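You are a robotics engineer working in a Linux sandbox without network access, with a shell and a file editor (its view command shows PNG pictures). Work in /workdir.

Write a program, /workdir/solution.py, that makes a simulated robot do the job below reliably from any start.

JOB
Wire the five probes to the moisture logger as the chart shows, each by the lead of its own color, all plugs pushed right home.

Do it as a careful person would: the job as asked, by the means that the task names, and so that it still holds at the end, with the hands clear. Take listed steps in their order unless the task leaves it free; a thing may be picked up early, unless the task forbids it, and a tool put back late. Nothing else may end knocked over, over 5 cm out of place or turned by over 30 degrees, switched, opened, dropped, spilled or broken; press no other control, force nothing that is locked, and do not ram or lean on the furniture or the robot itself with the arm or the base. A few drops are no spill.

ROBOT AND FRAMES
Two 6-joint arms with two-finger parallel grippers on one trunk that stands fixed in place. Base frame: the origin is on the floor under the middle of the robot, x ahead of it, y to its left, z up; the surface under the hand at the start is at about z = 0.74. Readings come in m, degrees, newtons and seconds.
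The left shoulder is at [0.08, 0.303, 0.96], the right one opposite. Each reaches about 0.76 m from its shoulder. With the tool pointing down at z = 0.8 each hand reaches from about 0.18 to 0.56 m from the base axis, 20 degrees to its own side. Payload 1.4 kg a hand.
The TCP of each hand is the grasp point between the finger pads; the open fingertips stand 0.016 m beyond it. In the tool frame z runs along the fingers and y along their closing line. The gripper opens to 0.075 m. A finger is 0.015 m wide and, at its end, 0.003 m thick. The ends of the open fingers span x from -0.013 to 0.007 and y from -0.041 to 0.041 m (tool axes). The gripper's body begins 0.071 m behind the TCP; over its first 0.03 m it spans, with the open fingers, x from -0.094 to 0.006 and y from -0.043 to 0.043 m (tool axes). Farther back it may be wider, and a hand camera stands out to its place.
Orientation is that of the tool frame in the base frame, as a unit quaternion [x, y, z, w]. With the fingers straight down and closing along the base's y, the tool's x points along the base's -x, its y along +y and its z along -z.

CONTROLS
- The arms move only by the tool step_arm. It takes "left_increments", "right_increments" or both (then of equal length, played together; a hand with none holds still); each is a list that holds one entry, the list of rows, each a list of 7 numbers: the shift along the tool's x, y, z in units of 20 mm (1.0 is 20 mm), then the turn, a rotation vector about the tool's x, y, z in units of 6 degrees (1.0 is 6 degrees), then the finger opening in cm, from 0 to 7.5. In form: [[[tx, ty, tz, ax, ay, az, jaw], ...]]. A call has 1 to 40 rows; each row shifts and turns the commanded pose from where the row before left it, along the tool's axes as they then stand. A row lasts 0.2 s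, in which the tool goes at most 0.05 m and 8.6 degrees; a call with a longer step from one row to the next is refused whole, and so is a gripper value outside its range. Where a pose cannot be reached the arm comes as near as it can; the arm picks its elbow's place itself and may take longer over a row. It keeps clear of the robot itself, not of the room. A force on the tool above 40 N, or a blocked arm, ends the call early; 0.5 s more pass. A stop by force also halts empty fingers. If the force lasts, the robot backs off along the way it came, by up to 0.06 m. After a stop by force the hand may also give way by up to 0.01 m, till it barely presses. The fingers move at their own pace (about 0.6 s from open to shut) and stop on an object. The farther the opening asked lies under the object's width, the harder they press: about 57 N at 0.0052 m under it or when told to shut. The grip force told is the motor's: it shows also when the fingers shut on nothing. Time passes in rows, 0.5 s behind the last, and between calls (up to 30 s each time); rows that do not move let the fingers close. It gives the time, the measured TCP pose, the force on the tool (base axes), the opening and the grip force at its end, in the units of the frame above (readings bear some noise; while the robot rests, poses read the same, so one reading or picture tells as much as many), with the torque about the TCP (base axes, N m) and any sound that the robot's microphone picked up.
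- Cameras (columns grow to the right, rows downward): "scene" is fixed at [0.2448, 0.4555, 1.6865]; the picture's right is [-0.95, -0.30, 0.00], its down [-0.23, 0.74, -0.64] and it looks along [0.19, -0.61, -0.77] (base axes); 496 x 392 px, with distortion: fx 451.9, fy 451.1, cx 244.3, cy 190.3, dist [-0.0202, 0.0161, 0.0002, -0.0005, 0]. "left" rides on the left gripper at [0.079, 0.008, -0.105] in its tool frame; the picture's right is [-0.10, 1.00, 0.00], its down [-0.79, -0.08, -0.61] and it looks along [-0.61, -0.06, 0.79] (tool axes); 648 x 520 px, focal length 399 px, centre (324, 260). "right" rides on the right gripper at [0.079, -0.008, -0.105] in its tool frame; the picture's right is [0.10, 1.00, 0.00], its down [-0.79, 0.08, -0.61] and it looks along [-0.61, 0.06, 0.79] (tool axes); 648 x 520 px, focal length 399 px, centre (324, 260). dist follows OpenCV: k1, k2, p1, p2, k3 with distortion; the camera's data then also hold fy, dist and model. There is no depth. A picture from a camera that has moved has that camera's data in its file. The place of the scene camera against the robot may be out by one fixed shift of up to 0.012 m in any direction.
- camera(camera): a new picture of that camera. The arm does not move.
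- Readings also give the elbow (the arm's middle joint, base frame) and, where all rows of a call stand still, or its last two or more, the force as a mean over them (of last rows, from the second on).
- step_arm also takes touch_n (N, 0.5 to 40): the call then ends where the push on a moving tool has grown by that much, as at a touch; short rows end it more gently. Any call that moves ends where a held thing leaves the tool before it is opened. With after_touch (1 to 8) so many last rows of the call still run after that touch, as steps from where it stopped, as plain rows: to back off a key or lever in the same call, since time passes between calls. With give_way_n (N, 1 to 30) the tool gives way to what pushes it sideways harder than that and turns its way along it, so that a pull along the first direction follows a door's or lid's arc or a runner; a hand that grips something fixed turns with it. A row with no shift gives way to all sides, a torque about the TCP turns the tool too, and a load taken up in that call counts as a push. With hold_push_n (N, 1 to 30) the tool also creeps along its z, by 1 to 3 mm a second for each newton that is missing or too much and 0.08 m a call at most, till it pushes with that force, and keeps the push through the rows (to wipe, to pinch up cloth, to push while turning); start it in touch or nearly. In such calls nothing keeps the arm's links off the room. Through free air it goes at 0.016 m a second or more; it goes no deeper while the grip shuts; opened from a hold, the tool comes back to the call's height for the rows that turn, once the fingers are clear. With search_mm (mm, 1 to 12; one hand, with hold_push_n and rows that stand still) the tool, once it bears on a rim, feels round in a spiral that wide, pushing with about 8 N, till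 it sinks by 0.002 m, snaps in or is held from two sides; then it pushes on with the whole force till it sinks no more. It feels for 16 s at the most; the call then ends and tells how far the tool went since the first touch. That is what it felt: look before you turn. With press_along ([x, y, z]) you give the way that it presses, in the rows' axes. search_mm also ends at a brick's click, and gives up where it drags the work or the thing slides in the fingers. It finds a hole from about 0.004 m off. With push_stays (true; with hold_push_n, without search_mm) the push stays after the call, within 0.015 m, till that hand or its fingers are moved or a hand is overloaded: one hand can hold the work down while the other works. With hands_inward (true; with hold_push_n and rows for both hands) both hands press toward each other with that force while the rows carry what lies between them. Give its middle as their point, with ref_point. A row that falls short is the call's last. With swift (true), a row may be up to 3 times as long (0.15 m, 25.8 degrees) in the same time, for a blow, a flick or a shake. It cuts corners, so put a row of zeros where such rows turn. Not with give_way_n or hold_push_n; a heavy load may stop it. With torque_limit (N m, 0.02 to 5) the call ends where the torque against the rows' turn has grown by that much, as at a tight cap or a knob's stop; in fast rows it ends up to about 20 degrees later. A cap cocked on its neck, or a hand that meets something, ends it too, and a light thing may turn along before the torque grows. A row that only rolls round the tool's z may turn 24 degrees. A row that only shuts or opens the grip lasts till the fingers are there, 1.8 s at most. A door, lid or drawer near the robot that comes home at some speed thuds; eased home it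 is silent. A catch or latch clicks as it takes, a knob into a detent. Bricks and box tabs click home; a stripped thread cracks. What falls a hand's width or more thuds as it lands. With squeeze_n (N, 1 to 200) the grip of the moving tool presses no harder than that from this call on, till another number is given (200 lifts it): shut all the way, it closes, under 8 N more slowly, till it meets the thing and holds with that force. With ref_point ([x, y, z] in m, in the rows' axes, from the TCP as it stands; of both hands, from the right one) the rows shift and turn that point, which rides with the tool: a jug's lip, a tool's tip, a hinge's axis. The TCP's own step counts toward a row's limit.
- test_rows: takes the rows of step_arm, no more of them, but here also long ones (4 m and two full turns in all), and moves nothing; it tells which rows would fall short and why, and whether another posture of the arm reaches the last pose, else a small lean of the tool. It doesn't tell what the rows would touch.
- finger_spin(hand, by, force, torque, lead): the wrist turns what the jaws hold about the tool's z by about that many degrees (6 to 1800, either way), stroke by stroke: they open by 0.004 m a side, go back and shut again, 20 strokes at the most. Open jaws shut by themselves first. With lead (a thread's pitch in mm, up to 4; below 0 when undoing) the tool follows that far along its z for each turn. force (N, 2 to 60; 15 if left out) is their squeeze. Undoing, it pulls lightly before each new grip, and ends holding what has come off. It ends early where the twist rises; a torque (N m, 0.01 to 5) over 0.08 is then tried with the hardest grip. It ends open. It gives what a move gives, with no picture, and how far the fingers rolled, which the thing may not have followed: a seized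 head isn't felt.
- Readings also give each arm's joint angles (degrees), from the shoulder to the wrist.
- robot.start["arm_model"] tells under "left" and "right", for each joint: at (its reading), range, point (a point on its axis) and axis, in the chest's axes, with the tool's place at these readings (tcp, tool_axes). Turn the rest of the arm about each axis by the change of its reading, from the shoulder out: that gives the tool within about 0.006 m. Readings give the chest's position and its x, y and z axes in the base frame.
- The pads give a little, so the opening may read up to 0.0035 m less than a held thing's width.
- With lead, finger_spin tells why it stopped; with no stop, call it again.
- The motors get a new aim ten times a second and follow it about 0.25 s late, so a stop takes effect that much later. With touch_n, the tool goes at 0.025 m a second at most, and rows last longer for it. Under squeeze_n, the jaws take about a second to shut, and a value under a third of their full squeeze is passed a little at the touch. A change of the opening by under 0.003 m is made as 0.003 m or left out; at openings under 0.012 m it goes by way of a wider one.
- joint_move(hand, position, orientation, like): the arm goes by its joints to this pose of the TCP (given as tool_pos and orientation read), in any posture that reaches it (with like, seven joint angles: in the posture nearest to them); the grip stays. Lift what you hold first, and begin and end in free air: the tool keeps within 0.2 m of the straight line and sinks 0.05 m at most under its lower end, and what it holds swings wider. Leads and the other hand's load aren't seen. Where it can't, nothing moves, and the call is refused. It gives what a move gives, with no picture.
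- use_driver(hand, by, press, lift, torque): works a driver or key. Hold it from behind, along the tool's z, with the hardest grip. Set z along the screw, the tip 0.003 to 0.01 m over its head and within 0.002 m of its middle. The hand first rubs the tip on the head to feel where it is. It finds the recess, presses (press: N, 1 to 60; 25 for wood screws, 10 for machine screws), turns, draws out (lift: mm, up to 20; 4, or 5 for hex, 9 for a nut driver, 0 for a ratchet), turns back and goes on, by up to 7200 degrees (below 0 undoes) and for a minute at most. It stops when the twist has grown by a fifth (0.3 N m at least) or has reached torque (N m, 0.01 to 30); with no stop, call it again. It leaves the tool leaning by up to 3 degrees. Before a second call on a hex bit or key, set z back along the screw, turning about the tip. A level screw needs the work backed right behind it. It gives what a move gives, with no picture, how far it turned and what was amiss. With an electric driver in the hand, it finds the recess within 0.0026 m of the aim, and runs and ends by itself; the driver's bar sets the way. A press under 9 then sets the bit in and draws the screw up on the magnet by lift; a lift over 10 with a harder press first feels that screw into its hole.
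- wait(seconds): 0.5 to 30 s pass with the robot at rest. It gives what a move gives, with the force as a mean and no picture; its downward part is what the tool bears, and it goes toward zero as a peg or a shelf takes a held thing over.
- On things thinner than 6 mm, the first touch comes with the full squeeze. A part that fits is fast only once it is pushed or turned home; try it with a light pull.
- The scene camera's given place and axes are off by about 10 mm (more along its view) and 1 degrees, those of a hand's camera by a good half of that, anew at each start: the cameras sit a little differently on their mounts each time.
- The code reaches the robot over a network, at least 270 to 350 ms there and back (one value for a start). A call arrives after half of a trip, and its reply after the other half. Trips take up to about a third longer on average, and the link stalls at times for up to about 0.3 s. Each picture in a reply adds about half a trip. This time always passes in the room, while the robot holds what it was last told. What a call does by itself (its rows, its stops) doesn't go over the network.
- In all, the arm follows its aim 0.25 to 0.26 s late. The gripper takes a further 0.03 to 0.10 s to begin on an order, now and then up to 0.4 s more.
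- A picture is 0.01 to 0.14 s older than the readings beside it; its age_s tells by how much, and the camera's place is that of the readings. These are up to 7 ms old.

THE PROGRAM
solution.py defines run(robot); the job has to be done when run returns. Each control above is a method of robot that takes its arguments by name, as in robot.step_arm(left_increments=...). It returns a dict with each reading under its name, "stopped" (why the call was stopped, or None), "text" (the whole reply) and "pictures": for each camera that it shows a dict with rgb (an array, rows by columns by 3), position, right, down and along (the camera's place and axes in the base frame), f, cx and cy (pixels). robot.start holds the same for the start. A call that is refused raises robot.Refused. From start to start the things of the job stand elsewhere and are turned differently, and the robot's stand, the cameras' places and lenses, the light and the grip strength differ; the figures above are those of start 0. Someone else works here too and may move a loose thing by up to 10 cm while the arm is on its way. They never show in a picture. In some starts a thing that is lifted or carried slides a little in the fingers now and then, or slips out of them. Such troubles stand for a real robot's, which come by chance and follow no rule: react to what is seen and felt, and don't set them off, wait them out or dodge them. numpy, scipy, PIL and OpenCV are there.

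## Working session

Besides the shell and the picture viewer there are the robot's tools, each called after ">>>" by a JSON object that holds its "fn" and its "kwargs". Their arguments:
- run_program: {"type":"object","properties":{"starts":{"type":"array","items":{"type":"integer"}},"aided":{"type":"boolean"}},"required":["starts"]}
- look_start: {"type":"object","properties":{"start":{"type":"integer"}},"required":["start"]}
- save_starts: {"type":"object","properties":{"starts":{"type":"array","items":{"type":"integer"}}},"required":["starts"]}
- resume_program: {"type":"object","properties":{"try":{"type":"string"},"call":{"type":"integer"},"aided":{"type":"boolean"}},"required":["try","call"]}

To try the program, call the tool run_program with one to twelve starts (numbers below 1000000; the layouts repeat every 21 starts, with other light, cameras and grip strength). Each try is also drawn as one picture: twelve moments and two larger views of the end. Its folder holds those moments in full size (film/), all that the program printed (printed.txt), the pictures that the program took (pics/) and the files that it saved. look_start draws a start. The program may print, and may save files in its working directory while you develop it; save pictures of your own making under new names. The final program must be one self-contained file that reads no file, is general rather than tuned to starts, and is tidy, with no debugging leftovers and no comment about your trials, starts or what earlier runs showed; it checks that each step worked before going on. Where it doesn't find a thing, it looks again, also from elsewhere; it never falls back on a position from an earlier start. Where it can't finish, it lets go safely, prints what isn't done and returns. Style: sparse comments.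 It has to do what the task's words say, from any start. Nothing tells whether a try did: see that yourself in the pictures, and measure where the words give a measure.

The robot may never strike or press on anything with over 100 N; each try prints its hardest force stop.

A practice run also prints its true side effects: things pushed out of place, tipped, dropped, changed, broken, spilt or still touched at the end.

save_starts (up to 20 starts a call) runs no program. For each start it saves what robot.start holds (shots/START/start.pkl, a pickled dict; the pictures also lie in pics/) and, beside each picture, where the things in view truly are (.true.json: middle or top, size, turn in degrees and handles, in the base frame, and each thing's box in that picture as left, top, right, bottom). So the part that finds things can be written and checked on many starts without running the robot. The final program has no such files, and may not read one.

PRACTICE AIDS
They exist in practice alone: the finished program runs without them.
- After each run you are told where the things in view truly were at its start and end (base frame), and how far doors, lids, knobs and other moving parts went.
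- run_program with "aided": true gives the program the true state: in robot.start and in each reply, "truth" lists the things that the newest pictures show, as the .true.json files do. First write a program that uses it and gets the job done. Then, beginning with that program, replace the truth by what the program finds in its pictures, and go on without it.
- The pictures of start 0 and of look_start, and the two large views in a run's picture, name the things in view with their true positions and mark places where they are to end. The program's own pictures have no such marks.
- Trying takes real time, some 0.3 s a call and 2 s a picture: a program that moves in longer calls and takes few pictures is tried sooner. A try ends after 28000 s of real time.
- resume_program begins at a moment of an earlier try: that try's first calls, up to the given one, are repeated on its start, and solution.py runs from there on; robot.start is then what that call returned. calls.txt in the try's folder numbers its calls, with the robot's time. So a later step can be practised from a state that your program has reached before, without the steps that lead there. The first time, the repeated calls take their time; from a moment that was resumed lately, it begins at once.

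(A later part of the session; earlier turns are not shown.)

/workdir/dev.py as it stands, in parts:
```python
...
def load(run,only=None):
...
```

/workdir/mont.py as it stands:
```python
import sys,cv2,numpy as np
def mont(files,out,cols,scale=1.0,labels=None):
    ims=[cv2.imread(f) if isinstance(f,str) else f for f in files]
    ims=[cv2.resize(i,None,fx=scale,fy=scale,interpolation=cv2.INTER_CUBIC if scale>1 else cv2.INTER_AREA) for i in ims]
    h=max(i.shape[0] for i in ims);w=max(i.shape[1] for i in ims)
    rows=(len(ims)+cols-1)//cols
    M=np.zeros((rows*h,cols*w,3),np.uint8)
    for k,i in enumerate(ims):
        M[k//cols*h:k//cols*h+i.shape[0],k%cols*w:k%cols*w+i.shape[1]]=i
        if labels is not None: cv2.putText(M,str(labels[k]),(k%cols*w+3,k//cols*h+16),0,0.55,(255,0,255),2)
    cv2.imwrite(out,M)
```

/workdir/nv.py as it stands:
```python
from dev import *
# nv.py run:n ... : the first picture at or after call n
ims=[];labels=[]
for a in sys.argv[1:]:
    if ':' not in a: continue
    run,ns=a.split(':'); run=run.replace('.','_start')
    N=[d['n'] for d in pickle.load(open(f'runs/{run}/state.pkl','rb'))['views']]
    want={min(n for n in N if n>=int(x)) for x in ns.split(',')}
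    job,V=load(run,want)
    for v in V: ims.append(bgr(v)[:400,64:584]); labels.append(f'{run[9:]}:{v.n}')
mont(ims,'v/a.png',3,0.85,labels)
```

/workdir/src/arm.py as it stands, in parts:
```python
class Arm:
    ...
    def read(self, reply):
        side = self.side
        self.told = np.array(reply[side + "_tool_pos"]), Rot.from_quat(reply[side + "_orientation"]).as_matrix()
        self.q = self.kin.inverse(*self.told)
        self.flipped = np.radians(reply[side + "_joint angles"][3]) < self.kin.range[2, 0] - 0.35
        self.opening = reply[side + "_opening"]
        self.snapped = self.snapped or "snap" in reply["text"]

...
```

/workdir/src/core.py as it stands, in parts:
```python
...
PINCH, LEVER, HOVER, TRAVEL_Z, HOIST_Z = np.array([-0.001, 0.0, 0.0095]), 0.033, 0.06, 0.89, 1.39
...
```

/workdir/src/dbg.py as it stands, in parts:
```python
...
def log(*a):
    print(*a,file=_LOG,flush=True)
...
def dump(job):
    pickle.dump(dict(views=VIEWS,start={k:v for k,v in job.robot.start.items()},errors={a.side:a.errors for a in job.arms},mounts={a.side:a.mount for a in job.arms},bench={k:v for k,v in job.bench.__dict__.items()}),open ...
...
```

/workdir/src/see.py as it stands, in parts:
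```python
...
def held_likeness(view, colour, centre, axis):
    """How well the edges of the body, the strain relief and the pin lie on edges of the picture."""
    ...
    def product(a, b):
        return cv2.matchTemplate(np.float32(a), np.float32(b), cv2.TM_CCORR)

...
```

```bash
cd /workdir && sed -n '/^CHECKPOINT 106/,/^CHECKPOINT 198/p' runs/026_start1/log.txt | cut -c1-260 | grep -v "^#.*pic" | head -150
```

```text
CHECKPOINT 106
#107 right t 280.8 p [ 329.3 -466.   919.4] lag [-0.  -1.2  0.6 -0.7 -0.5 -0.4] F [ 5.6 -2.7  0.4] open 74.8 0.1 elbow 92.9 92.9 
located blue [ 380.8 -445.6  746.5][-34.7 -93.8] 1 views TRUE [ 394. -117.  797.]1 [ 387. -442.  750.]69
    option right [ 380.8 -445.6  746.5] seat 0.6 22 grasp 1.5 usual 2.4 extra 2.6
plan blue probe 2.6
grasp right 0.0065 [ 380.8 -445.6  746.5] cost 1.5 [-0.  0.  0.] 0.031
#110 right t 288.5 p [ 380.4 -443.7  813.7] lag [ 0.3  0.8  0.5 -0.4  0.6 -0.7] F [ 1.1 -0.7  2.6] open 30.9 0.2 elbow 108.8 108.9 
  seen 111 (array([-3.3,  3.2,  0. ]), array([-16.7, -98.6]))
#112 right t 290.8 p [ 375.2 -443.   777.9] lag [ 0.4  0.7  0.7 -0.8  0.5 -0.8] F [ 0.1 -0.7  2.3] open 30.9 0.2 elbow 114.6 114.6 
  seen 113 (array([-0. ,  1.1,  0. ]), array([-16.8, -98.6]))
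#114 right t 292.6 p [ 376.4 -439.1  768.4] lag [ 0.3  0.9  0.6 -0.7 -0.5  0.7] F [-0.3 -0.7  2.6] open 30.9 0.1 elbow 115.4 115.3 
#115 right t 294.4 p [ 375.1 -439.1  753.5] lag [ 0.2  1.3  0.8 -1.6  0.3  0.3] F [-1.1  0.5  4.8] open 30.9 0.5 elbow 115.8 115.8 
#116 right t 295.9 p [ 375.3 -438.7  752.9] lag [ 0.1  2.1  1.  -2.7 -0.9 -0.6] F [-2.2  0.6 10.3] open 30.9 0.4 elbow 115.8 115.7 
#117 right t 297.3 p [ 374.9 -439.4  752.9] lag [ 0.   2.7  0.  -0.3 -0.1 -0. ] F [-4.9  1.6 10. ] open 30.9 0.6 elbow 115.5 115.5 
  off [0.5 2.8 3.1]
#118 right t 299.9 p [ 375.5 -440.4  752.6] lag [ 0.1  2.5  0.3 -0.3 -0.3 -0.2] F [-5.3  2.2  9.1] open 12.2 17.7 elbow 115.2 115.2 
#119 right t 301.2 p [ 375.9 -440.1  752.7] lag [ 0.   2.4  0.5 -0.6 -0.3 -0.1] F [-4.   1.1  5.9] open 11.8 54.5 elbow 115.1 115.0 
  off3 [1.  1.7 3.3]
#120 right t 303.6 p [ 379.2 -438.6  814.9] lag [ 0.1 -1.4 -0.8  0.7 -0.3 -0.2] F [-1.2  0.6 -3.9] open 11.8 52.9 elbow 111.9 111.9 
  holds True 0.0118
  held 121 blue alpha 82.0 [1.8 0.5] score 5.2 TRUE 70/112
wall [ 377.5 -332.3  749. ] [  1.9 100. ] [30.] goal 22
#122 right t 311.2 p [ 376.4 -375.4  831.7] lag [ 0.4  0.8 -1.   0.7  0.9  0.9] F [-5.7 -0.7  0.4] open 11.8 53.2 elbow 116.7 116.7 
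#123 right t 312.9 p [ 371.7 -370.7  771.9] lag [ 0.4  0.9  0.7 -1.6  0.8  0.8] F [ 0.9 -0.9  2.6] open 11.8 53.3 elbow 121.2 121.2 
#124 right t 314.3 p [ 375.4 -370.7  771.9] lag [ 0.3  0.8  0.6 -0.7  0.6  0.6] F [ 1.5 -0.7  1.9] open 12.4 5.8 elbow 121.3 121.2 
#125 right t 318.4 p [ 377.  -343.2  790.8] lag [ 0.4 -1.7 -0.7  0.5 -3.6 -0.5] F [ 0.1 -0.6 -4.5] open 12.6 6.4 elbow 119.1 119.0 
  stage 40
  held 126 blue alpha 12.0 [-5.5 -0.3] score 7.0 TRUE -2/44
#127 right t 320.4 p [ 378.8 -357.2  791.9] lag [-0.2 -1.4  0.9 -0.8 -0.5 -0.9] F [ 5.4 -0.2 -1.7] open 12.6 6.5 elbow 119.1 118.9 
#128 right t 321.6 p [ 378.6 -354.7  791.8] lag [-0.1 -1.3  0.7 -0.6 -0.4 -0.3] F [ 5.1  1.1 -2.4] open 11.8 57.1 elbow 119.1 119.1 
#129 right t 323.4 p [ 377.3 -371.4  856.4] lag [-0.6 -1.1 -0.9  0.4  0.7 -1. ] F [-1.1  0.7 -2.8] open 11.8 56.4 elbow 112.5 112.6 
  held 130 blue alpha 51.0 [1.5 0.4] score 8.5 TRUE -2/44
wall [ 377.5 -332.3  749. ] [  1.9 100. ] [14] goal 22
#131 right t 325.8 p [ 376.7 -370.   841.5] lag [-0.4  0.5  1.1 -1.1 -0.6 -0.5] F [0.4 1.1 2. ] open 11.8 56.7 elbow 113.6 113.4 
#132 right t 327.4 p [ 371.9 -362.7  781.9] lag [ 0.3  0.8  0.8 -1.9  0.7  0.6] F [-0.1 -1.3  3. ] open 11.8 56.8 elbow 119.2 119.1 
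#133 right t 328.7 p [ 375.5 -365.8  781.4] lag [ 0.3  0.7  0.8 -0.9  0.6  0.5] F [-1.1 -0.4  3.3] open 12.4 8.6 elbow 119.2 119.1 
#134 right t 330.9 p [ 377.1 -342.   787.5] lag [ 1.1 -1.8 -0.6  0.5 -2.8  0.6] F [-1.5 -3.3 -4.6] open 12.4 8.4 elbow 119.1 119.0 
  stage 40
  held 135 blue alpha 5.0 [-8.4 -0.4] score 6.4 TRUE -4/40
#136 right t 333.4 p [ 378.1 -336.   792.9] lag [ 1.2 -1.5 -0.6  0.5 -3.9  0.4] F [ 0.2 -4.5 -5.1] open 12.4 8.4 elbow 118.8 118.8 
  stage 29
  held 137 blue alpha 17.5 [-3.6  0.1] score 7.4 TRUE -3/37
#138 right t 335.6 p [ 379.2 -349.2  793.2] lag [-0.1  1.  -0.9 -0.9 -0.4 -0.8] F [-5.8  1.4  0.9] open 12.4 9.2 elbow 118.5 118.5 
#139 right t 336.8 p [ 380.6 -349.4  792.3] lag [-0.1  0.8 -0.8 -0.6 -0.4 -0.5] F [-6.4  1.6  0.4] open 12.0 57.1 elbow 118.2 118.3 
#140 right t 338.7 p [ 377.8 -368.7  858.6] lag [-0.1 -1.1 -0.8  0.5  0.9 -0.3] F [-0.8  1.1 -2.7] open 11.8 56.8 elbow 112.0 111.8 
  held 141 blue alpha 42.5 [0.9 0.5] score 9.7 TRUE -4/38
wall [ 377.5 -332.3  749. ] [  1.9 100. ] [14] goal 22
#142 right t 340.7 p [ 374.7 -369.8  844. ] lag [-0.1  0.7  0.8 -0.9 -0.7 -0.7] F [1.3 1.4 3.2] open 11.8 56.5 elbow 113.6 113.6 
#143 right t 342.3 p [ 372.  -361.8  785.1] lag [ 0.5  0.8  1.  -2.  -0.4  0.7] F [ 0.6 -1.   2.5] open 11.8 56.9 elbow 119.0 118.9 
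#144 right t 343.6 p [ 377.2 -361.8  784.6] lag [ 0.5  0.8  0.8 -0.6 -0.2  0.6] F [1.3 0.3 3. ] open 12.4 9.3 elbow 119.1 119.1 
#145 right t 345.6 p [ 377.4 -335.7  788.4] lag [ 1.2 -1.7 -0.6  0.5 -2.6  0.6] F [-0.7 -4.  -3.9] open 12.4 8.5 elbow 119.0 119.0 
  stage 36
  held 146 blue alpha 31.0 [-0.6  0.3] score 5.9 TRUE -3/37
#147 right t 348.2 p [ 378.3 -328.8  792.9] lag [ 1.1 -1.6 -0.6  0.5 -3.7  0.3] F [-1.5 -4.8 -5. ] open 12.4 8.7 elbow 118.7 118.7 
  stage 26
  held 148 blue alpha 16.0 [-3.9  0. ] score 7.6 TRUE -2/36
#149 right t 350.2 p [ 380.6 -342.1  795.9] lag [-0.3 -1.2 -0.4 -0.9 -0.6 -1. ] F [ 1.   0.9 -2.6] open 12.4 8.7 elbow 118.6 118.5 
#150 right t 351.5 p [ 381.3 -339.7  795.9] lag [-0.3 -1.1 -0.5 -0.7 -0.6 -0.6] F [-0.6  0.1 -3.5] open 11.8 56.5 elbow 118.6 118.5 
#151 right t 353.3 p [ 379.9 -359.   858.8] lag [-0.2 -1.4 -0.4  0.4  0.9 -0.4] F [-1.1  0.  -3.6] open 11.8 56.7 elbow 111.7 111.5 
  held 152 blue alpha 41.5 [0.9 0.5] score 9.8 TRUE -3/37
wall [ 377.5 -332.3  749. ] [  1.9 100. ] [14] goal 22
#153 right t 355.5 p [ 376.2 -365.4  844.4] lag [-0.4  0.6  0.9 -1.  -0.6 -0.9] F [0.  0.2 2.6] open 11.8 57.1 elbow 113.5 113.4 
#154 right t 357.1 p [ 372.6 -359.   785.2] lag [ 0.4  0.8  0.9 -1.8  0.7  0.8] F [-0.2 -0.8  1.9] open 11.8 57.7 elbow 119.0 119.0 
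#155 right t 358.4 p [ 376.  -361.8  784.1] lag [ 0.4  0.6  0.9 -0.8  0.6  0.7] F [-0.8 -0.3  3. ] open 12.4 8.6 elbow 119.1 119.0 
#156 right t 360.4 p [ 377.1 -328.8  787.8] lag [ 1.  -1.8 -0.8  0.7 -2.1  0.5] F [-0.4 -4.2 -5.1] open 12.4 8.7 elbow 119.2 119.1 
  stage 36
  held 157 blue alpha 33.5 [-0.3  0.5] score 6.2 TRUE -2/36
#158 right t 363.1 p [ 377.7 -324.3  792.5] lag [ 1.3 -1.5 -0.9  0.8 -3.5  0.5] F [-0.7 -4.7 -4.7] open 12.4 8.7 elbow 119.0 118.9 
  stage 24
  held 159 blue alpha 11.5 [-5.2 -0.1] score 7.2 TRUE -2/36
#160 right t 365.1 p [ 380.2 -338.2  794. ] lag [-0.2 -1.5 -0.6 -0.9 -0.5 -0.9] F [-0.4  1.2 -3.3] open 12.4 8.7 elbow 118.7 118.6 
#161 right t 366.4 p [ 380.8 -335.8  794.2] lag [-0.2 -1.5 -0.5 -0.9 -0.3 -0.3] F [ 0.6  0.9 -3. ] open 11.8 57.1 elbow 118.6 118.5 
#162 right t 368.2 p [ 379.2 -354.9  857.5] lag [-0.1 -1.4 -0.7  0.7  1.  -0.4] F [-0.4  0.5 -3.5] open 11.8 56.6 elbow 112.2 112.1 
  held 163 blue alpha 41.0 [0.6 0.5] score 10.0 TRUE -2/36
#164 right t 377.6 p [487.4 -76.3 936.8] lag [ 0.4  0.8  1.3 -2.6 -0.5 -0.4] F [ 0.5 -0.3  2.8] open 12.0 56.9 elbow 93.0 92.9 
#165 right t 379.4 p [491.4 -77.3 865.3] lag [ 0.3  0.8  1.1 -1.5 -0.5 -0.4] F [1.9 0.  2.9] open 12.0 57.1 elbow 102.8 102.8 
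  held 166 blue alpha 45.0 [1.5 0.2] score 7.9 TRUE 36/46
  hole 166 [-1.4 -0.3 -0. ] seat 0.8 true [0.501, -0.072, 0.858] tilt 5 yaw 16.0
#167 right t 381.7 p [495.4 -75.2 854.3] lag [ 0.5  1.  -0.9 -1.3  0.6  0.7] F [-7.  -4.   1.5] open 12.0 56.3 elbow 101.9 101.7 
#168 right t 383.1 p [493.6 -77.4 844.6] lag [ 0.1  1.3 -0.3  0.1  0.1 -0. ] F [-4.3 -1.4  0.6] open 12.0 57.0 elbow 101.9 101.9 
#169 right t 384.6 p [494.  -77.9 843.7] lag [ 0.1  1.6 -0.1 -0.1  0.1  0. ] F [-5.  -3.3  2.9] open 12.0 56.9 elbow 101.9 101.8 
  offset 170 [-3.6  0.3] score 0.46 shift [ 1.5 -2.1] tip [ 1.3 -2.  -1.9] true [0.502, -0.071, 0.836] tilt 3 yaw 17.0
#171 right t 386.7 p [491.1 -79.9 839.9] lag [ 0.   5.   3.5  8.7  0.5 -0.1] F [-1.   0.3 13.1] open 12.0 56.7 elbow 102.0 102.0 
  pressed -3.9
  offset 172 [-1.9  0.7] score 0.19 shift [-8.9 -9.2] tip [-2.  -4.3 -5.8] true [0.502, -0.071, 0.836] tilt 3 yaw 17.0
#173 right t 389.1 p [493.8 -78.5 843.5] lag [ 0.   1.3  0.8  1.9  0.2 -0.1] F [-0.9 -0.3  5. ] open 12.0 57.4 elbow 101.9 101.9 
  offset 174 [-3.5  0.3] score 0.46 shift [ 0.9 -3. ] tip [ 1.1 -2.6 -2.1] true [0.502, -0.071, 0.836] tilt 3 yaw 17.0
#175 right t 391.3 p [494.6 -78.2 845.3] lag [-0.  -1.4 -0.1  0.  -0.1 -0.1] F [ 4.2  1.8 -2.8] open 12.0 57.0 elbow 101.8 101.8 
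  steer [-8.3 -0.2]
#176 right t 393.4 p [494.8 -78.3 844.8] lag [ 0.  -0.1 -0.2 -1.4  0.  -0. ] F [-3.6 -1.6 -0.7] open 12.0 57.3 elbow 101.8 101.9 
  steer [-7.5 -0.8]
#177 right t 395.5 p [498.1 -75.7 846.9] lag [-0.  -0.  -0.1 -1.1 -0.4 -0.1] F [-2.3  0.1  0.5] open 12.0 56.4 elbow 101.8 101.8 
  steer [3.9 2. ]
#178 right t 397.5 p [498.5 -76.4 846.9] lag [ 0.  -0.  -0.1  0.9  0.7  0.1] F [-1.  -0.8  0.1] open 12.0 57.2 elbow 101.8 101.7 
  steer [ 3.9 -0.5]
#179 right t 399.5 p [496.9 -76.9 846.1] lag [-0.   0.1 -0.3  1.   0.1 -0.1] F [-3.1 -1.3 -0.5] open 12.0 57.0 elbow 101.7 101.8 
#180 right t 401.0 p [496.6 -77.2 842.5] lag [-0.   1.1  0.1 -0.2 -0.  -0.1] F [-3.6 -0.8  1.2] open 12.0 57.0 elbow 101.8 101.6 
  offset 181 [-3.6 -0. ] score 0.48 shift [ 2.2 -2.1] tip [ 4.1 -1.1 -3.1] true [0.504, -0.07, 0.834] tilt 3 yaw 17.0
#182 right t 403.1 p [493.1 -77.9 832.8] lag [-0.2  4.2  3.5  9.3  0.6 -0.2] F [ 2.   1.2 10.5] open 12.0 56.6 elbow 101.9 101.8 
  pressed -9.7
  offset 183 [-18.5   2.9] score 0.18 shift [-3.9 -3.9] tip [ -1.7   0.9 -12.8] true [0.504, -0.07, 0.828] tilt 3 yaw 17.0
#184 right t 405.6 p [494.3 -73.5 834. ] lag [ 0.   6.5  4.6 12.5  0.9 -0.4] F [-0.4 -1.1  2.2] open 12.0 57.4 elbow 101.8 101.7 ['stopped in row 3 (right hand): the arm was blocked; the commanded pose is now the measured one']
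  push 16 0 0 False
#186 right t 409.4 p [493.2 -73.2 831.7] lag [-0.1  8.   5.8 15.6  0.9 -0.4] F [1.1 1.3 3.5] open 12.0 57.1 elbow 101.8 101.8 ['stopped in row 7 (right hand): the arm was blocked; the commanded pose is now the measured one']
  push 21 0 0 False
#188 right t 413.2 p [493.1 -72.3 832.5] lag [ 0.3  6.5  5.6 14.7 -0.3  0.2] F [ 0.2 -0.6  1.8] open 12.0 58.1 elbow 106.1 106.1 ['stopped in row 7 (right hand): the arm was blocked; the commanded pose is now the measured one']
  push 21 -3 0 False
#190 right t 417.2 p [494.  -75.5 831.6] lag [ 0.3  9.6  6.8 20.7  0.1 -0.5] F [ 0.  -0.7  2. ] open 12.0 56.4 elbow 106.2 106.1 ['stopped in row 8 (right hand): the arm was blocked; the commanded pose is now the measured one']
  push 25 -3 0 False
#192 right t 421.1 p [494.1 -76.6 831.3] lag [-0.1  9.4  7.2 19.1 -0.4  0.3] F [-0.4  0.2  3.1] open 12.0 56.7 elbow 109.8 109.8 ['stopped in row 7 (right hand): the arm was blocked; the commanded pose is now the measured one']
  push 25 -6 0 False
#194 right t 425.3 p [496.4 -74.3 829.1] lag [ 0.3  8.9  6.  21.7  1.1 -0.9] F [ 0.  -1.   3.5] open 12.0 57.3 elbow 100.9 100.9 ['heard: snap', 'stopped in row 9 (right hand): the arm was blocked; the commanded pose is now the measured one']
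  push 25 0 0 True
#196 right t 427.8 p [497.7 -74.4 830.5] lag [ 0.  0.  0. -0.  0.  0.] F [-0.6 -0.7  1. ] open 12.0 56.5 elbow 100.9 100.8 
  pushed True depth 12.1
SEATED blue probe
#197 right t 428.8 p [497.8 -74.5 830.5] lag [ 0.1  0.   0.  -0.1  0.   0. ] F [-0.2  0.   0.5] open 23.7 0.1 elbow 100.9 100.8 
#198 right t 430.6 p [498.8 -74.2 877. ] lag [ 0.1 -1.4 -1.5  1.6 -0.   0.1] F [-1.4 -1.3 -4.5] open 23.9 0.0 elbow 96.4 96.3 
CHECKPOINT 198
```

```bash
cd /workdir && sed -n '/^CHECKPOINT 874/,/^CHECKPOINT 913/p' runs/026_start15/log.txt | cut -c1-220 | grep -v "^#.*pic" | tail -38; grep -n "LOGGER\|SOCKET" runs/026_start15/log.txt runs/026_start12/log.txt | cut -c1-120
```

```text
  off [-1.  -0.2  4.2]
#886 left t 1861.2 p [401.5  87.2 751.6] lag [ 0.1  2.4 -0.1 -0.3  0.  -0. ] F [-3.4  1.9  6.5] open 12.1 20.0 elbow 93.7 93.7 
#887 left t 1862.5 p [401.5  87.2 751.6] lag [ 0.1  2.4 -0.1 -0.3  0.  -0. ] F [-3.7  1.8  6.7] open 11.9 51.9 elbow 93.7 93.7 
  off3 [-0.4  0.3  4.4]
#888 left t 1864.9 p [400.9  88.2 813.1] lag [ 0.2 -1.8 -0.7  0.2  0.   0.2] F [-0.4  0.3 -3.1] open 11.9 52.3 elbow 89.5 89.5 
  holds True 0.0119
  held 889 white alpha 86.5 [-0.9 -0.1] score 5.7 TRUE 90
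wall [387.8 238.2 749. ] [-11.8  99.3] [12.] goal 25
#890 left t 1874.3 p [394.5 191.6 823.1] lag [-0.1  0.7  0.7 -0.6 -0.4 -0.3] F [-0.6 -1.9  2.7] open 11.9 52.4 elbow 111.0 111.0 
#891 left t 1876.1 p [389.9 196.4 765.4] lag [-0.5  1.   0.9 -1.8  0.6 -0.6] F [ 0.9 -1.6  2.5] open 11.9 52.3 elbow 115.9 115.9 
#892 left t 1877.4 p [392.5 193.1 764.5] lag [-0.5  0.9  0.8 -0.7  0.6 -0.6] F [-0.1 -0.6  2.1] open 12.3 7.2 elbow 116.0 116.0 
#893 left t 1881.2 p [386.2 233.6 789.5] lag [-0.6 -1.1  0.5  1.   0.3 -0.7] F [ 6.  -3.  -2.9] open 12.3 7.2 elbow 120.1 120.1 
  stage 43
  held 894 white alpha 46.6 [-2.2  0.3] score 3.6 TRUE 90/122
#895 left t 1883.9 p [386.5 235.4 793.1] lag [-0.9 -1.4  1.   0.8  1.3 -0.8] F [ 5.9 -3.7 -3.8] open 12.3 7.3 elbow 120.1 120.1 
  stage 32
  held 896 white alpha 54.0 [-1.2  0.2] score 4.4 TRUE 90/126
#897 left t 1886.7 p [386.  236.6 794.2] lag [-1.2 -1.6  0.8  1.2  2.6 -0.4] F [ 4.5 -6.1 -3.1] open 12.3 7.8 elbow 120.5 120.6 
  stage 21
  held 898 white alpha 54.0 [-1.2 -0.1] score 4.7 TRUE 90
#899 left t 1888.6 p [389.1 213.7 794.3] lag [ 0.1  0.9 -0.8 -0.7  0.5  0.7] F [-5.5  1.8  1.5] open 12.3 7.2 elbow 119.2 119.2 
#900 left t 1889.9 p [389.  213.6 794. ] lag [ 0.   0.9 -0.9 -0.5  0.4  0.2] F [-5.8  2.4  1.9] open 11.9 52.5 elbow 119.1 119.2 
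#901 left t 1891.8 p [389.1 204.4 858.8] lag [ 0.2 -1.1 -1.1  0.8  0.3  0.2] F [ 0.   1.9 -3.6] open 11.9 53.5 elbow 112.1 112.1 
  held 902 white alpha 87.0 [-1.2 -0.1] score 6.2 TRUE 90
#903 left t 1894.2 p [362.2 216.1 889.1] lag [-0.4 -1.3  1.   0.5  0.4 -0.4] F [ 5.8 -2.4  0.3] open 11.9 53.1 elbow 115.1 115.0 
  held 904 white alpha 86.0 [-1.2 -0.1] score 6.2 TRUE 90
#905 left t 1896.5 p [333.  221.2 920.8] lag [-0.5 -0.9  1.   0.5  0.4 -0.8] F [ 4.9 -3.   1.4] open 11.9 53.1 elbow 116.5 116.5 
  held 906 white alpha 87.0 [-1.4 -0.1] score 5.7 TRUE 90
#907 left t 1898.9 p [305.6 228.2 953.3] lag [-0.5 -1.  -0.6  0.6  0.4 -0.8] F [ 0.7 -1.5 -3.3] open 11.9 53.3 elbow 116.1 116.1 
FAILED white probe
put down 17.1 (array([394.1,  57.7, 740. ]), array([-22.9, -97.3]))
#908 left t 1908.1 p [399.4 111.9 861.6] lag [ 0.   1.1  0.5 -2.   0.4  0.2] F [-0.2  0.7  2.9] open 11.9 53.1 elbow 96.5 96.4 
#909 left t 1909.8 p [403.9 109.6 815.4] lag [-0.1  1.1  0.3 -0.5  0.3  0.1] F [1.6 0.5 2.6] open 11.9 53.1 elbow 101.5 101.5 
#910 left t 1911.2 p [394.5  86.2 775.6] lag [-0.1  1.1  0.4 -1.2 -0.9  0.8] F [ 0.9 -0.3  2.2] open 11.9 53.5 elbow 102.8 102.7 
#911 left t 1913.1 p [401.2  85.9 757.8] lag [-0.6  1.2  0.8 -0.6 -0.7  0.2] F [ 0.6 -0.9  3.4] open 11.9 52.7 elbow 103.2 103.2 
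#912 left t 1914.4 p [401.7  86.7 757.7] lag [-0.3  1.1  0.8 -0.6 -0.4  0.4] F [-0.5  0.   2.9] open 23.9 0.0 elbow 103.3 103.2 
#913 left t 1916.3 p [403.4  86.5 806.5] lag [-0.3 -1.4 -0.8  0.8 -0.5  0.3] F [-0.1 -0.8 -3.9] open 23.9 0.1 elbow 100.1 100.0 
CHECKPOINT 913
runs/026_start15/log.txt:534:  LOGGER MOVED [  373.6   335.4 -1452.7]
runs/026_start15/log.txt:823:  LOGGER MOVED [  376.3   349.5 -1452.7]
runs/026_start15/log.txt:828:  SOCKET MOVED 528 red [493.3 294.9 810. ]
runs/026_start15/log.txt:1171:  LOGGER MOVED [  377.7   357.9 -1452.7]
runs/026_start15/log.txt:2000:  LOGGER MOVED [  374.2   378.7 -1452.7]
runs/026_start12/log.txt:957:  LOGGER MOVED [  431.8  -186.8 -1540.7]
runs/026_start12/log.txt:1139:  LOGGER MOVED [  429.7  -169.9 -1540.7]
runs/026_start12/log.txt:1310:  SOCKET MOVED 823 yellow [ 585.4 -363.1  810. ]
runs/026_start12/log.txt:1313:  LOGGER MOVED [  426.1  -151.5 -1540.7]
runs/026_start12/log.txt:1455:  LOGGER MOVED [  429.5  -139.7 -1593. ]
runs/026_start12/log.txt:1610:  LOGGER MOVED [  426.5  -119.5 -1593. ]
runs/026_start12/log.txt:1814:  LOGGER MOVED [  426.5  -103.5 -1645.4]
```

```bash
cd /workdir && python3 nv.py 026.15:876,879,889,894,896,898,902,904,906
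```

```text
(no output)
```

View /workdir/v/a.png

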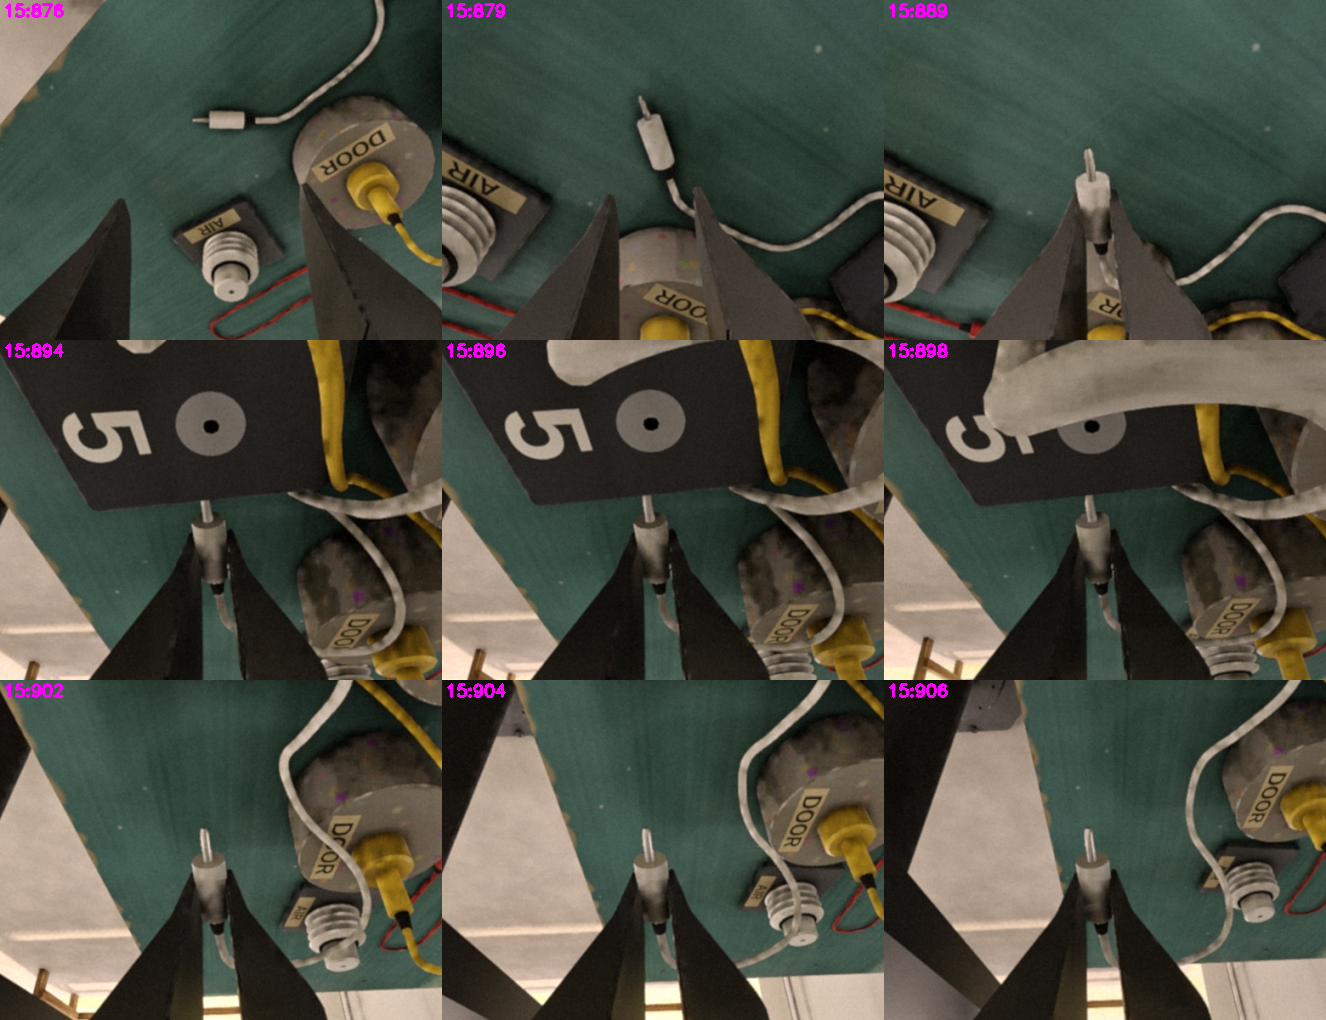

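```bash
cd /workdir && cat > t48.py <<'EOF'
from dev import *
import re,dev
dev.log=lambda *a:None
def nums(s): return [float(x) for x in re.findall(r'-?\d+\.?\d*',s)]
A=np.arange(-10,121,1.); S=np.arange(-0.009,0.013,0.0003)
out=[]
for run in sys.argv[1:]:
    L=open(f'runs/{run}/log.txt').read().split('\n'); strokes=[]; last=None; cur=None; stage=None; y=None
    for l in L:
        t=l.strip()
        if t.startswith('wall'): cur=dict(run=run,pre=last,wall=t,mid=[],post=None); strokes.append(cur)
        elif t.startswith('stage'): stage=nums(t)[0]
        elif t.startswith('#') and 'lag' in t: lastmove=t
        elif t.startswith('held'):
            n=nums(t); h=dict(n=int(n[0]),colour=t.split()[2],a=n[1],s=n[2],y=n[3],score=n[4],true=n[5:])
            if stage is not None: h['aim']=stage; h['lag']=nums(lastmove.split('lag')[1])[:6]; h['F']=nums(lastmove.split('open')[1])[1]; cur['mid'].append(h); stage=None
            else:
                if cur and cur['post'] is None: cur['post']=h
                last=h
    want={h['n'] for s in strokes for h in s['mid']+[s['pre'],s['post']] if h}
    job,V=load(run,want); V={v.n:v for v in V}
    for s in strokes:
        for h in s['mid']+[s['pre'],s['post']]:
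            if h and 'grid' not in h:
                v=V[h['n']]; x=np.array(list(itertools.product(np.radians(A),S)))
                axis=np.column_stack([np.sin(x[:,0]),0*x[:,0],np.cos(x[:,0])]); c=PINCH+x[:,1:2]*axis+np.array([0,(s['post'] or s['pre'])['y']/1000,0])
                h['grid']=np.float32(held_likeness(v,h['colour'],v.p+c@v.R.T,axis@v.R.T).reshape(len(A),len(S)))
        out.append(s)
pickle.dump(out,open('v/strokes_%s.pkl'%sys.argv[1],'wb'))
EOF
(python3 t48.py 026_start0 026_start1 026_start3 026_start10 & python3 t48.py 026_start12 026_start15; wait); cat > t49.py <<'EOF'
import pickle,numpy as np,glob,sys
A=np.arange(-10,121,1.); S=np.arange(-0.009,0.013,0.0003)*1000
X=sum((pickle.load(open(f,'rb')) for f in sorted(glob.glob('v/strokes_*.pkl'))),[])
def est(h,s0,sig,top):
    g=h['grid']-0.5*np.minimum(((S-s0)/sig)**2,16)[None]; g=np.where((A<=top)[:,None],g,-9); i,j=np.unravel_index(g.argmax(),g.shape); return A[i],S[j],g[i,j]
for s in X:
    if not s['post'] or not s['mid']: continue
    p,q=s['pre'],s['post']; w=s['wall'].replace('wall','').split(']')
    print(s['run'][9:],p['n'],p['colour'][0],'%.0f/%.1f/%.1f'%(p['a'],p['s'],p['score']),'|',' '.join('%d:%.0f/%.1f/%.1f'%(h['aim'],*est(h,p['s'],1.5,p['a']+6)) for h in s['mid']),'|','%.0f/%.1f/%.1f'%(q['a'],q['s'],q['score']),'F',s['mid'][0]['F'])
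EOF
python3 t49.py
```

```text
0 70 y 68/3.9/9.3 | 40:32/2.4/6.3 | 50/3.7/10.8 F 7.2
0 79 y 50/3.7/10.8 | 40:41/3.3/5.1 29:41/3.9/5.8 18:46/4.2/5.9 | 30/2.7/10.3 F 6.7
0 134 y 82/1.2/6.4 | 40:56/-0.0/8.2 35:56/-0.0/8.2 31:56/-0.0/8.2 27:56/-0.0/8.5 23:56/-0.3/7.5 | 44/0.6/10.4 F 6.8
0 152 y 44/0.6/10.4 | 38:35/-0.0/5.6 28:31/-0.3/5.6 16:26/-0.9/6.1 | 28/-0.6/9.9 F 5.8
0 200 b 68/1.8/8.8 | 40:32/0.6/4.6 29:30/0.6/4.9 18:33/0.9/5.6 | 28/-0.0/10.2 F 6.0
0 276 b 82/3.1/7.2 | 40:41/2.4/3.9 29:39/2.7/3.1 18:40/3.0/2.9 | 38/3.0/8.7 F 6.9
0 290 b 38/3.0/8.7 | 32:33/2.1/4.4 22:34/2.4/4.7 10:37/2.7/4.9 | 38/2.8/8.2 F 8.8
0 303 b 38/2.8/8.2 | 32:32/2.1/5.3 21:32/2.1/4.8 10:32/2.1/4.9 | 33/2.7/7.9 F 8.9
0 387 w 68/4.5/7.9 | 40:59/3.9/6.3 29:57/3.9/6.7 18:57/3.6/6.9 7:45/3.9/5.6 | 45/3.9/10.1 F 6.0
0 402 w 45/3.9/10.1 | 39:38/3.3/5.1 28:41/3.6/6.1 17:37/3.6/5.7 | 37/3.6/10.0 F 6.3
0 415 w 37/3.6/10.0 | 31:29/2.7/5.5 20:28/2.7/5.8 9:27/2.7/5.5 | 28/3.0/10.0 F 6.1
0 485 w 78/3.9/7.4 | 40:45/2.7/4.3 29:36/2.4/4.6 18:38/3.3/4.7 | 22/1.2/8.8 F 7.2
0 536 g 86/2.7/8.0 | 40:39/0.3/5.7 29:57/2.7/8.3 18:46/2.7/7.0 | 44/2.4/9.2 F 7.6
0 549 g 44/2.4/9.2 | 38:45/2.1/4.1 27:36/1.5/5.1 16:42/2.1/6.1 | 33/1.2/9.5 F 6.2
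0 562 g 33/1.2/9.5 | 27:39/0.3/4.6 16:36/-0.0/5.2 | 36/-0.0/9.7 F 6.1
0 573 g 36/-0.0/9.7 | 30:41/-0.0/4.1 20:39/-0.0/5.3 8:42/0.6/5.6 | 32/-0.6/9.4 F 6.5
0 741 g 86/3.0/7.9 | 43:22/3.9/1.5 32:52/2.4/0.7 21:26/3.6/0.8 | 29/1.5/9.4 F 6.6
0 811 r 82/-0.0/7.0 | 40:52/-0.6/6.0 | 46/-0.6/9.2 F 6.8
0 820 r 46/-0.6/9.2 | 40:35/-1.5/5.4 28:37/-0.6/4.4 18:32/-0.6/4.4 | 27/-1.8/10.2 F 6.1
0 912 r 70/3.9/8.3 | 40:43/3.3/5.1 29:41/3.9/5.1 18:39/3.9/5.1 | 28/2.4/10.1 F 6.5
1 69 b 68/3.3/8.8 | 40:44/2.7/5.3 29:35/2.4/5.3 18:27/1.5/5.3 | 26/1.2/10.1 F 6.3
1 121 b 82/1.8/5.2 | 40:44/0.3/5.4 | 51/1.5/8.5 F 6.4
1 130 b 51/1.5/8.5 | 40:41/0.3/5.6 29:42/0.6/5.7 | 42/0.9/9.7 F 8.4
1 141 b 42/0.9/9.7 | 36:38/0.3/5.6 26:41/0.6/6.1 | 42/0.9/9.8 F 8.5
1 152 b 42/0.9/9.8 | 36:35/-0.0/5.9 24:41/0.6/6.2 | 41/0.6/10.0 F 8.7
1 239 y 87/-3.0/7.6 | 40:55/-2.4/8.5 29:55/-3.0/7.4 | 44/-2.7/10.4 F 7.1
1 250 y 44/-2.7/10.4 | 38:46/-2.7/5.1 27:33/-3.3/5.6 16:39/-2.7/6.1 | 34/-3.3/10.2 F 6.2
1 263 y 34/-3.3/10.2 | 28:30/-3.6/5.6 17:37/-2.7/5.8 | 34/-3.3/10.1 F 9.3
1 319 y 67/5.1/9.0 | 40:47/4.5/5.1 29:42/4.5/5.0 18:31/3.6/5.1 | 36/3.9/10.8 F 6.0
1 333 y 36/3.9/10.8 | 30:33/3.6/5.5 20:31/3.9/5.5 8:26/3.3/6.1 | 25/3.0/10.6 F 6.2
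1 408 w 76/3.9/7.2 | 40:-10/4.5/1.6 29:4/3.3/1.5 18:-4/4.5/1.4 | 28/2.1/10.3 F 6.0
1 476 w 86/1.8/6.8 | 40:56/1.2/4.5 29:55/0.6/3.6 18:43/0.9/2.8 | 50/1.2/9.5 F 6.8
1 489 w 50/1.2/9.5 | 40:41/0.6/3.9 29:39/0.3/3.8 18:36/-0.3/4.3 | 34/-0.6/9.5 F 5.1
1 502 w 34/-0.6/9.5 | 29:40/-0.3/5.0 18:40/-0.3/4.6 | 35/-0.9/9.5 F 6.5
1 513 w 35/-0.9/9.5 | 29:41/-0.9/3.9 18:41/-0.6/4.3 | 33/-1.3/9.5 F 6.7
1 586 r 76/1.2/8.0 | 40:50/0.6/6.1 29:39/0.6/5.5 18:38/0.9/5.2 | 28/-0.3/10.1 F 6.5
1 638 r 71/3.9/8.7 | 40:38/3.0/4.7 29:35/3.3/4.9 18:36/3.6/5.3 | 28/2.4/9.9 F 6.9
1 714 g 67/3.1/8.4 | 40:47/3.0/5.1 29:33/2.4/5.1 18:32/2.4/5.5 | 28/1.8/10.3 F 7.1
1 778 g 67/3.3/8.4 | 40:39/2.1/1.9 29:30/2.1/3.0 18:9/3.0/1.6 | 30/1.8/9.8 F 7.2
3 71 b 67/3.3/8.2 | 40:46/3.0/6.2 29:34/2.4/5.5 18:27/2.1/5.1 | 26/1.8/9.6 F 6.6
3 122 b 74/1.2/7.8 | 40:56/-0.0/6.3 36:49/0.3/6.0 | 46/0.9/9.1 F 7.9
3 133 b 46/0.9/9.1 | 40:45/0.3/5.5 29:38/-0.3/5.9 | 42/0.3/9.4 F 9.0
3 144 b 42/0.3/9.4 | 36:40/-0.0/5.7 25:37/-0.3/5.9 14:30/-1.5/7.3 8:36/-0.6/8.4 -1:38/-0.3/8.7 | 40/0.3/9.9 F 8.4
3 161 b 40/0.3/9.9 | 34:37/-0.3/5.7 | 41/0.3/9.5 F 8.4
3 231 y 84/0.3/7.6 | 40:-6/-0.0/2.1 29:-10/0.3/2.1 18:-10/0.3/1.5 | -10/-3.2/2.3 F 5.0
3 271 y 67/-0.0/8.8 | 40:42/-0.3/6.2 29:33/-0.6/6.0 18:34/-0.0/6.3 | 23/-1.8/10.6 F 6.3
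3 341 y 67/2.8/9.2 | 40:47/2.1/5.7 29:47/2.7/6.2 18:41/2.7/5.3 | 36/2.1/10.2 F 7.6
3 355 y 36/2.1/10.2 | 30:40/2.1/5.9 20:33/2.1/5.7 8:33/2.1/5.8 | 27/1.2/10.3 F 7.2
3 403 g 86/3.9/7.3 | 40:65/4.2/4.8 29:27/2.4/4.3 18:35/3.6/4.5 | 32/3.0/9.1 F 7.3
3 416 g 32/3.0/9.1 | 26:37/2.7/3.8 14:32/2.4/4.2 | 29/1.8/9.1 F 6.6
3 475 g 67/6.0/8.1 | 40:57/5.4/5.5 29:57/5.7/5.7 18:48/5.4/5.4 | 52/5.1/9.2 F 6.6
3 488 g 52/5.1/9.2 | 40:47/5.7/5.5 29:36/5.1/5.4 18:33/5.1/4.6 | 35/4.8/9.0 F 6.8
3 501 g 35/4.8/9.0 | 29:30/4.8/5.1 18:26/4.2/5.1 | 34/4.8/8.6 F 6.9
3 512 g 34/4.8/8.6 | 28:39/5.4/5.6 17:30/4.5/5.0 | 34/4.5/8.1 F 6.7
3 606 r 67/0.9/8.5 | 40:41/0.6/6.0 29:33/0.3/5.4 18:34/0.6/5.2 | 26/-0.6/9.5 F 7.2
3 655 r 86/-0.3/6.9 | 40:63/-0.3/7.2 29:55/-0.6/7.8 18:56/-0.9/6.2 14:42/-0.6/6.0 | 34/-1.2/9.7 F 6.6
3 671 r 34/-1.2/9.7 | 29:34/-1.2/5.5 18:37/-0.9/6.3 | 30/-1.8/9.5 F 6.0
3 743 w 86/1.6/6.6 | 40:46/1.5/3.5 29:39/2.1/3.0 18:36/1.8/3.0 | 32/1.2/10.0 F 8.1
3 756 w 32/1.2/10.0 | 26:25/0.6/1.4 14:32/1.8/2.3 | 30/1.2/9.9 F 6.3
3 812 w 83/3.9/5.9 | 40:41/2.7/4.0 29:35/2.4/4.5 18:33/2.4/4.6 | 26/1.2/9.3 F 6.6
10 69 b 67/4.5/8.5 | 40:39/3.0/5.6 | 47/3.6/10.2 F 5.4
10 78 b 47/3.6/10.2 | 40:38/3.6/4.9 29:33/3.9/4.7 18:16/1.8/5.4 | 21/2.7/10.1 F 4.9
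10 132 b 74/5.1/6.9 | 40:40/3.6/6.2 | 50/5.4/8.2 F 8.5
10 141 b 50/5.4/8.2 | 40:42/4.2/5.5 | 46/5.4/8.9 F 7.6
10 150 b 46/5.4/8.9 | 40:43/4.5/4.5 29:30/3.3/5.2 | 38/5.4/9.4 F 8.4
10 161 b 38/5.4/9.4 | 32:33/3.6/4.9 | 40/4.5/9.9 F 8.1
10 243 y 75/1.5/8.4 | 40:55/0.9/8.8 29:36/0.3/7.1 | 39/0.9/10.5 F 5.4
10 254 y 39/0.9/10.5 | 33:33/0.3/4.9 22:38/1.2/5.7 11:26/-0.0/6.4 | 26/-0.0/10.3 F 5.0
10 310 y 68/5.7/7.9 | 40:44/5.7/5.3 29:22/3.9/5.6 18:37/6.3/5.7 | 21/4.7/9.9 F 4.4
10 385 w 74/3.9/6.8 | 40:61/3.6/-0.1 29:-10/3.9/0.9 18:-1/3.6/1.4 | 34/3.3/9.4 F 8.2
10 398 w 34/3.3/9.4 | 29:31/2.7/2.6 18:40/4.2/1.9 | 28/3.0/9.3 F 8.1
10 448 w 68/7.2/6.7 | 40:15/6.6/1.6 29:15/6.3/3.9 18:19/6.9/5.3 | 19/7.5/9.7 F 4.6
10 579 g 68/4.2/7.4 | 40:56/3.9/1.1 29:55/4.2/2.2 18:18/4.5/1.2 | 20/3.0/9.2 F 4.2
10 634 g 67/2.1/8.4 | 40:70/1.5/5.0 29:56/1.5/5.9 18:59/1.8/7.3 7:66/2.1/7.3 | 66/2.1/8.1 F 8.4
10 650 g 66/2.1/8.1 | 40:57/1.8/7.1 29:59/1.8/7.4 18:60/1.8/6.9 7:65/2.1/7.7 | 66/2.1/8.2 F 8.6
10 665 g 66/2.1/8.2 | 40:63/1.5/7.1 29:69/1.2/7.3 18:66/1.5/7.8 7:64/1.8/7.4 | 66/2.1/8.5 F 8.4
10 680 g 66/2.1/8.5 | 40:60/1.8/7.5 29:60/1.8/7.4 18:62/1.8/7.1 | 64/2.1/8.5 F 8.9
10 714 g 84/3.3/7.6 | 52:-7/3.3/1.2 41:-3/3.6/1.2 30:-2/3.3/1.0 | 46/2.4/10.1 F 5.6
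10 727 g 46/2.4/10.1 | 40:-2/2.1/2.5 29:45/1.8/3.0 | 44/2.4/9.9 F 8.6
10 738 g 44/2.4/9.9 | 38:4/2.4/2.3 28:37/1.8/2.6 | 42/2.4/9.7 F 7.4
10 843 g 76/1.2/7.6 | 46:53/0.6/4.0 35:47/0.3/4.3 24:46/0.3/4.5 | 51/0.3/10.0 F 5.4
10 857 g 51/0.3/10.0 | 45:53/0.3/4.2 34:44/-0.0/5.0 23:40/-0.0/4.6 | 46/0.3/9.6 F 8.5
10 870 g 46/0.3/9.6 | 40:47/0.3/4.6 28:39/-0.0/4.7 18:40/-0.0/4.9 | 48/0.5/8.7 F 8.4
10 883 g 48/0.5/8.7 | 42:52/0.9/4.7 31:43/0.3/5.2 20:40/0.3/5.0 | 40/0.3/9.3 F 8.3
10 958 r 74/4.9/7.5 | 40:45/3.3/5.7 | 48/3.3/9.8 F 5.6
10 967 r 48/3.3/9.8 | 40:36/3.0/4.8 29:30/3.0/4.8 18:17/1.5/5.0 | 24/2.4/10.1 F 4.9
10 1049 r 82/5.1/5.9 | 40:36/4.2/4.7 29:38/4.2/4.9 18:34/3.9/4.5 | 38/6.0/8.2 F 8.3
10 1062 r 38/6.0/8.2 | 32:37/4.5/4.5 21:40/5.1/4.6 10:37/4.5/4.4 | 32/5.5/8.5 F 8.6
10 1075 r 32/5.5/8.5 | 26:36/4.8/5.0 16:37/5.1/4.8 | 30/5.7/8.5 F 9.0bash: 10735 Killed                     python3 t48.py 026_start12 026_start15
```

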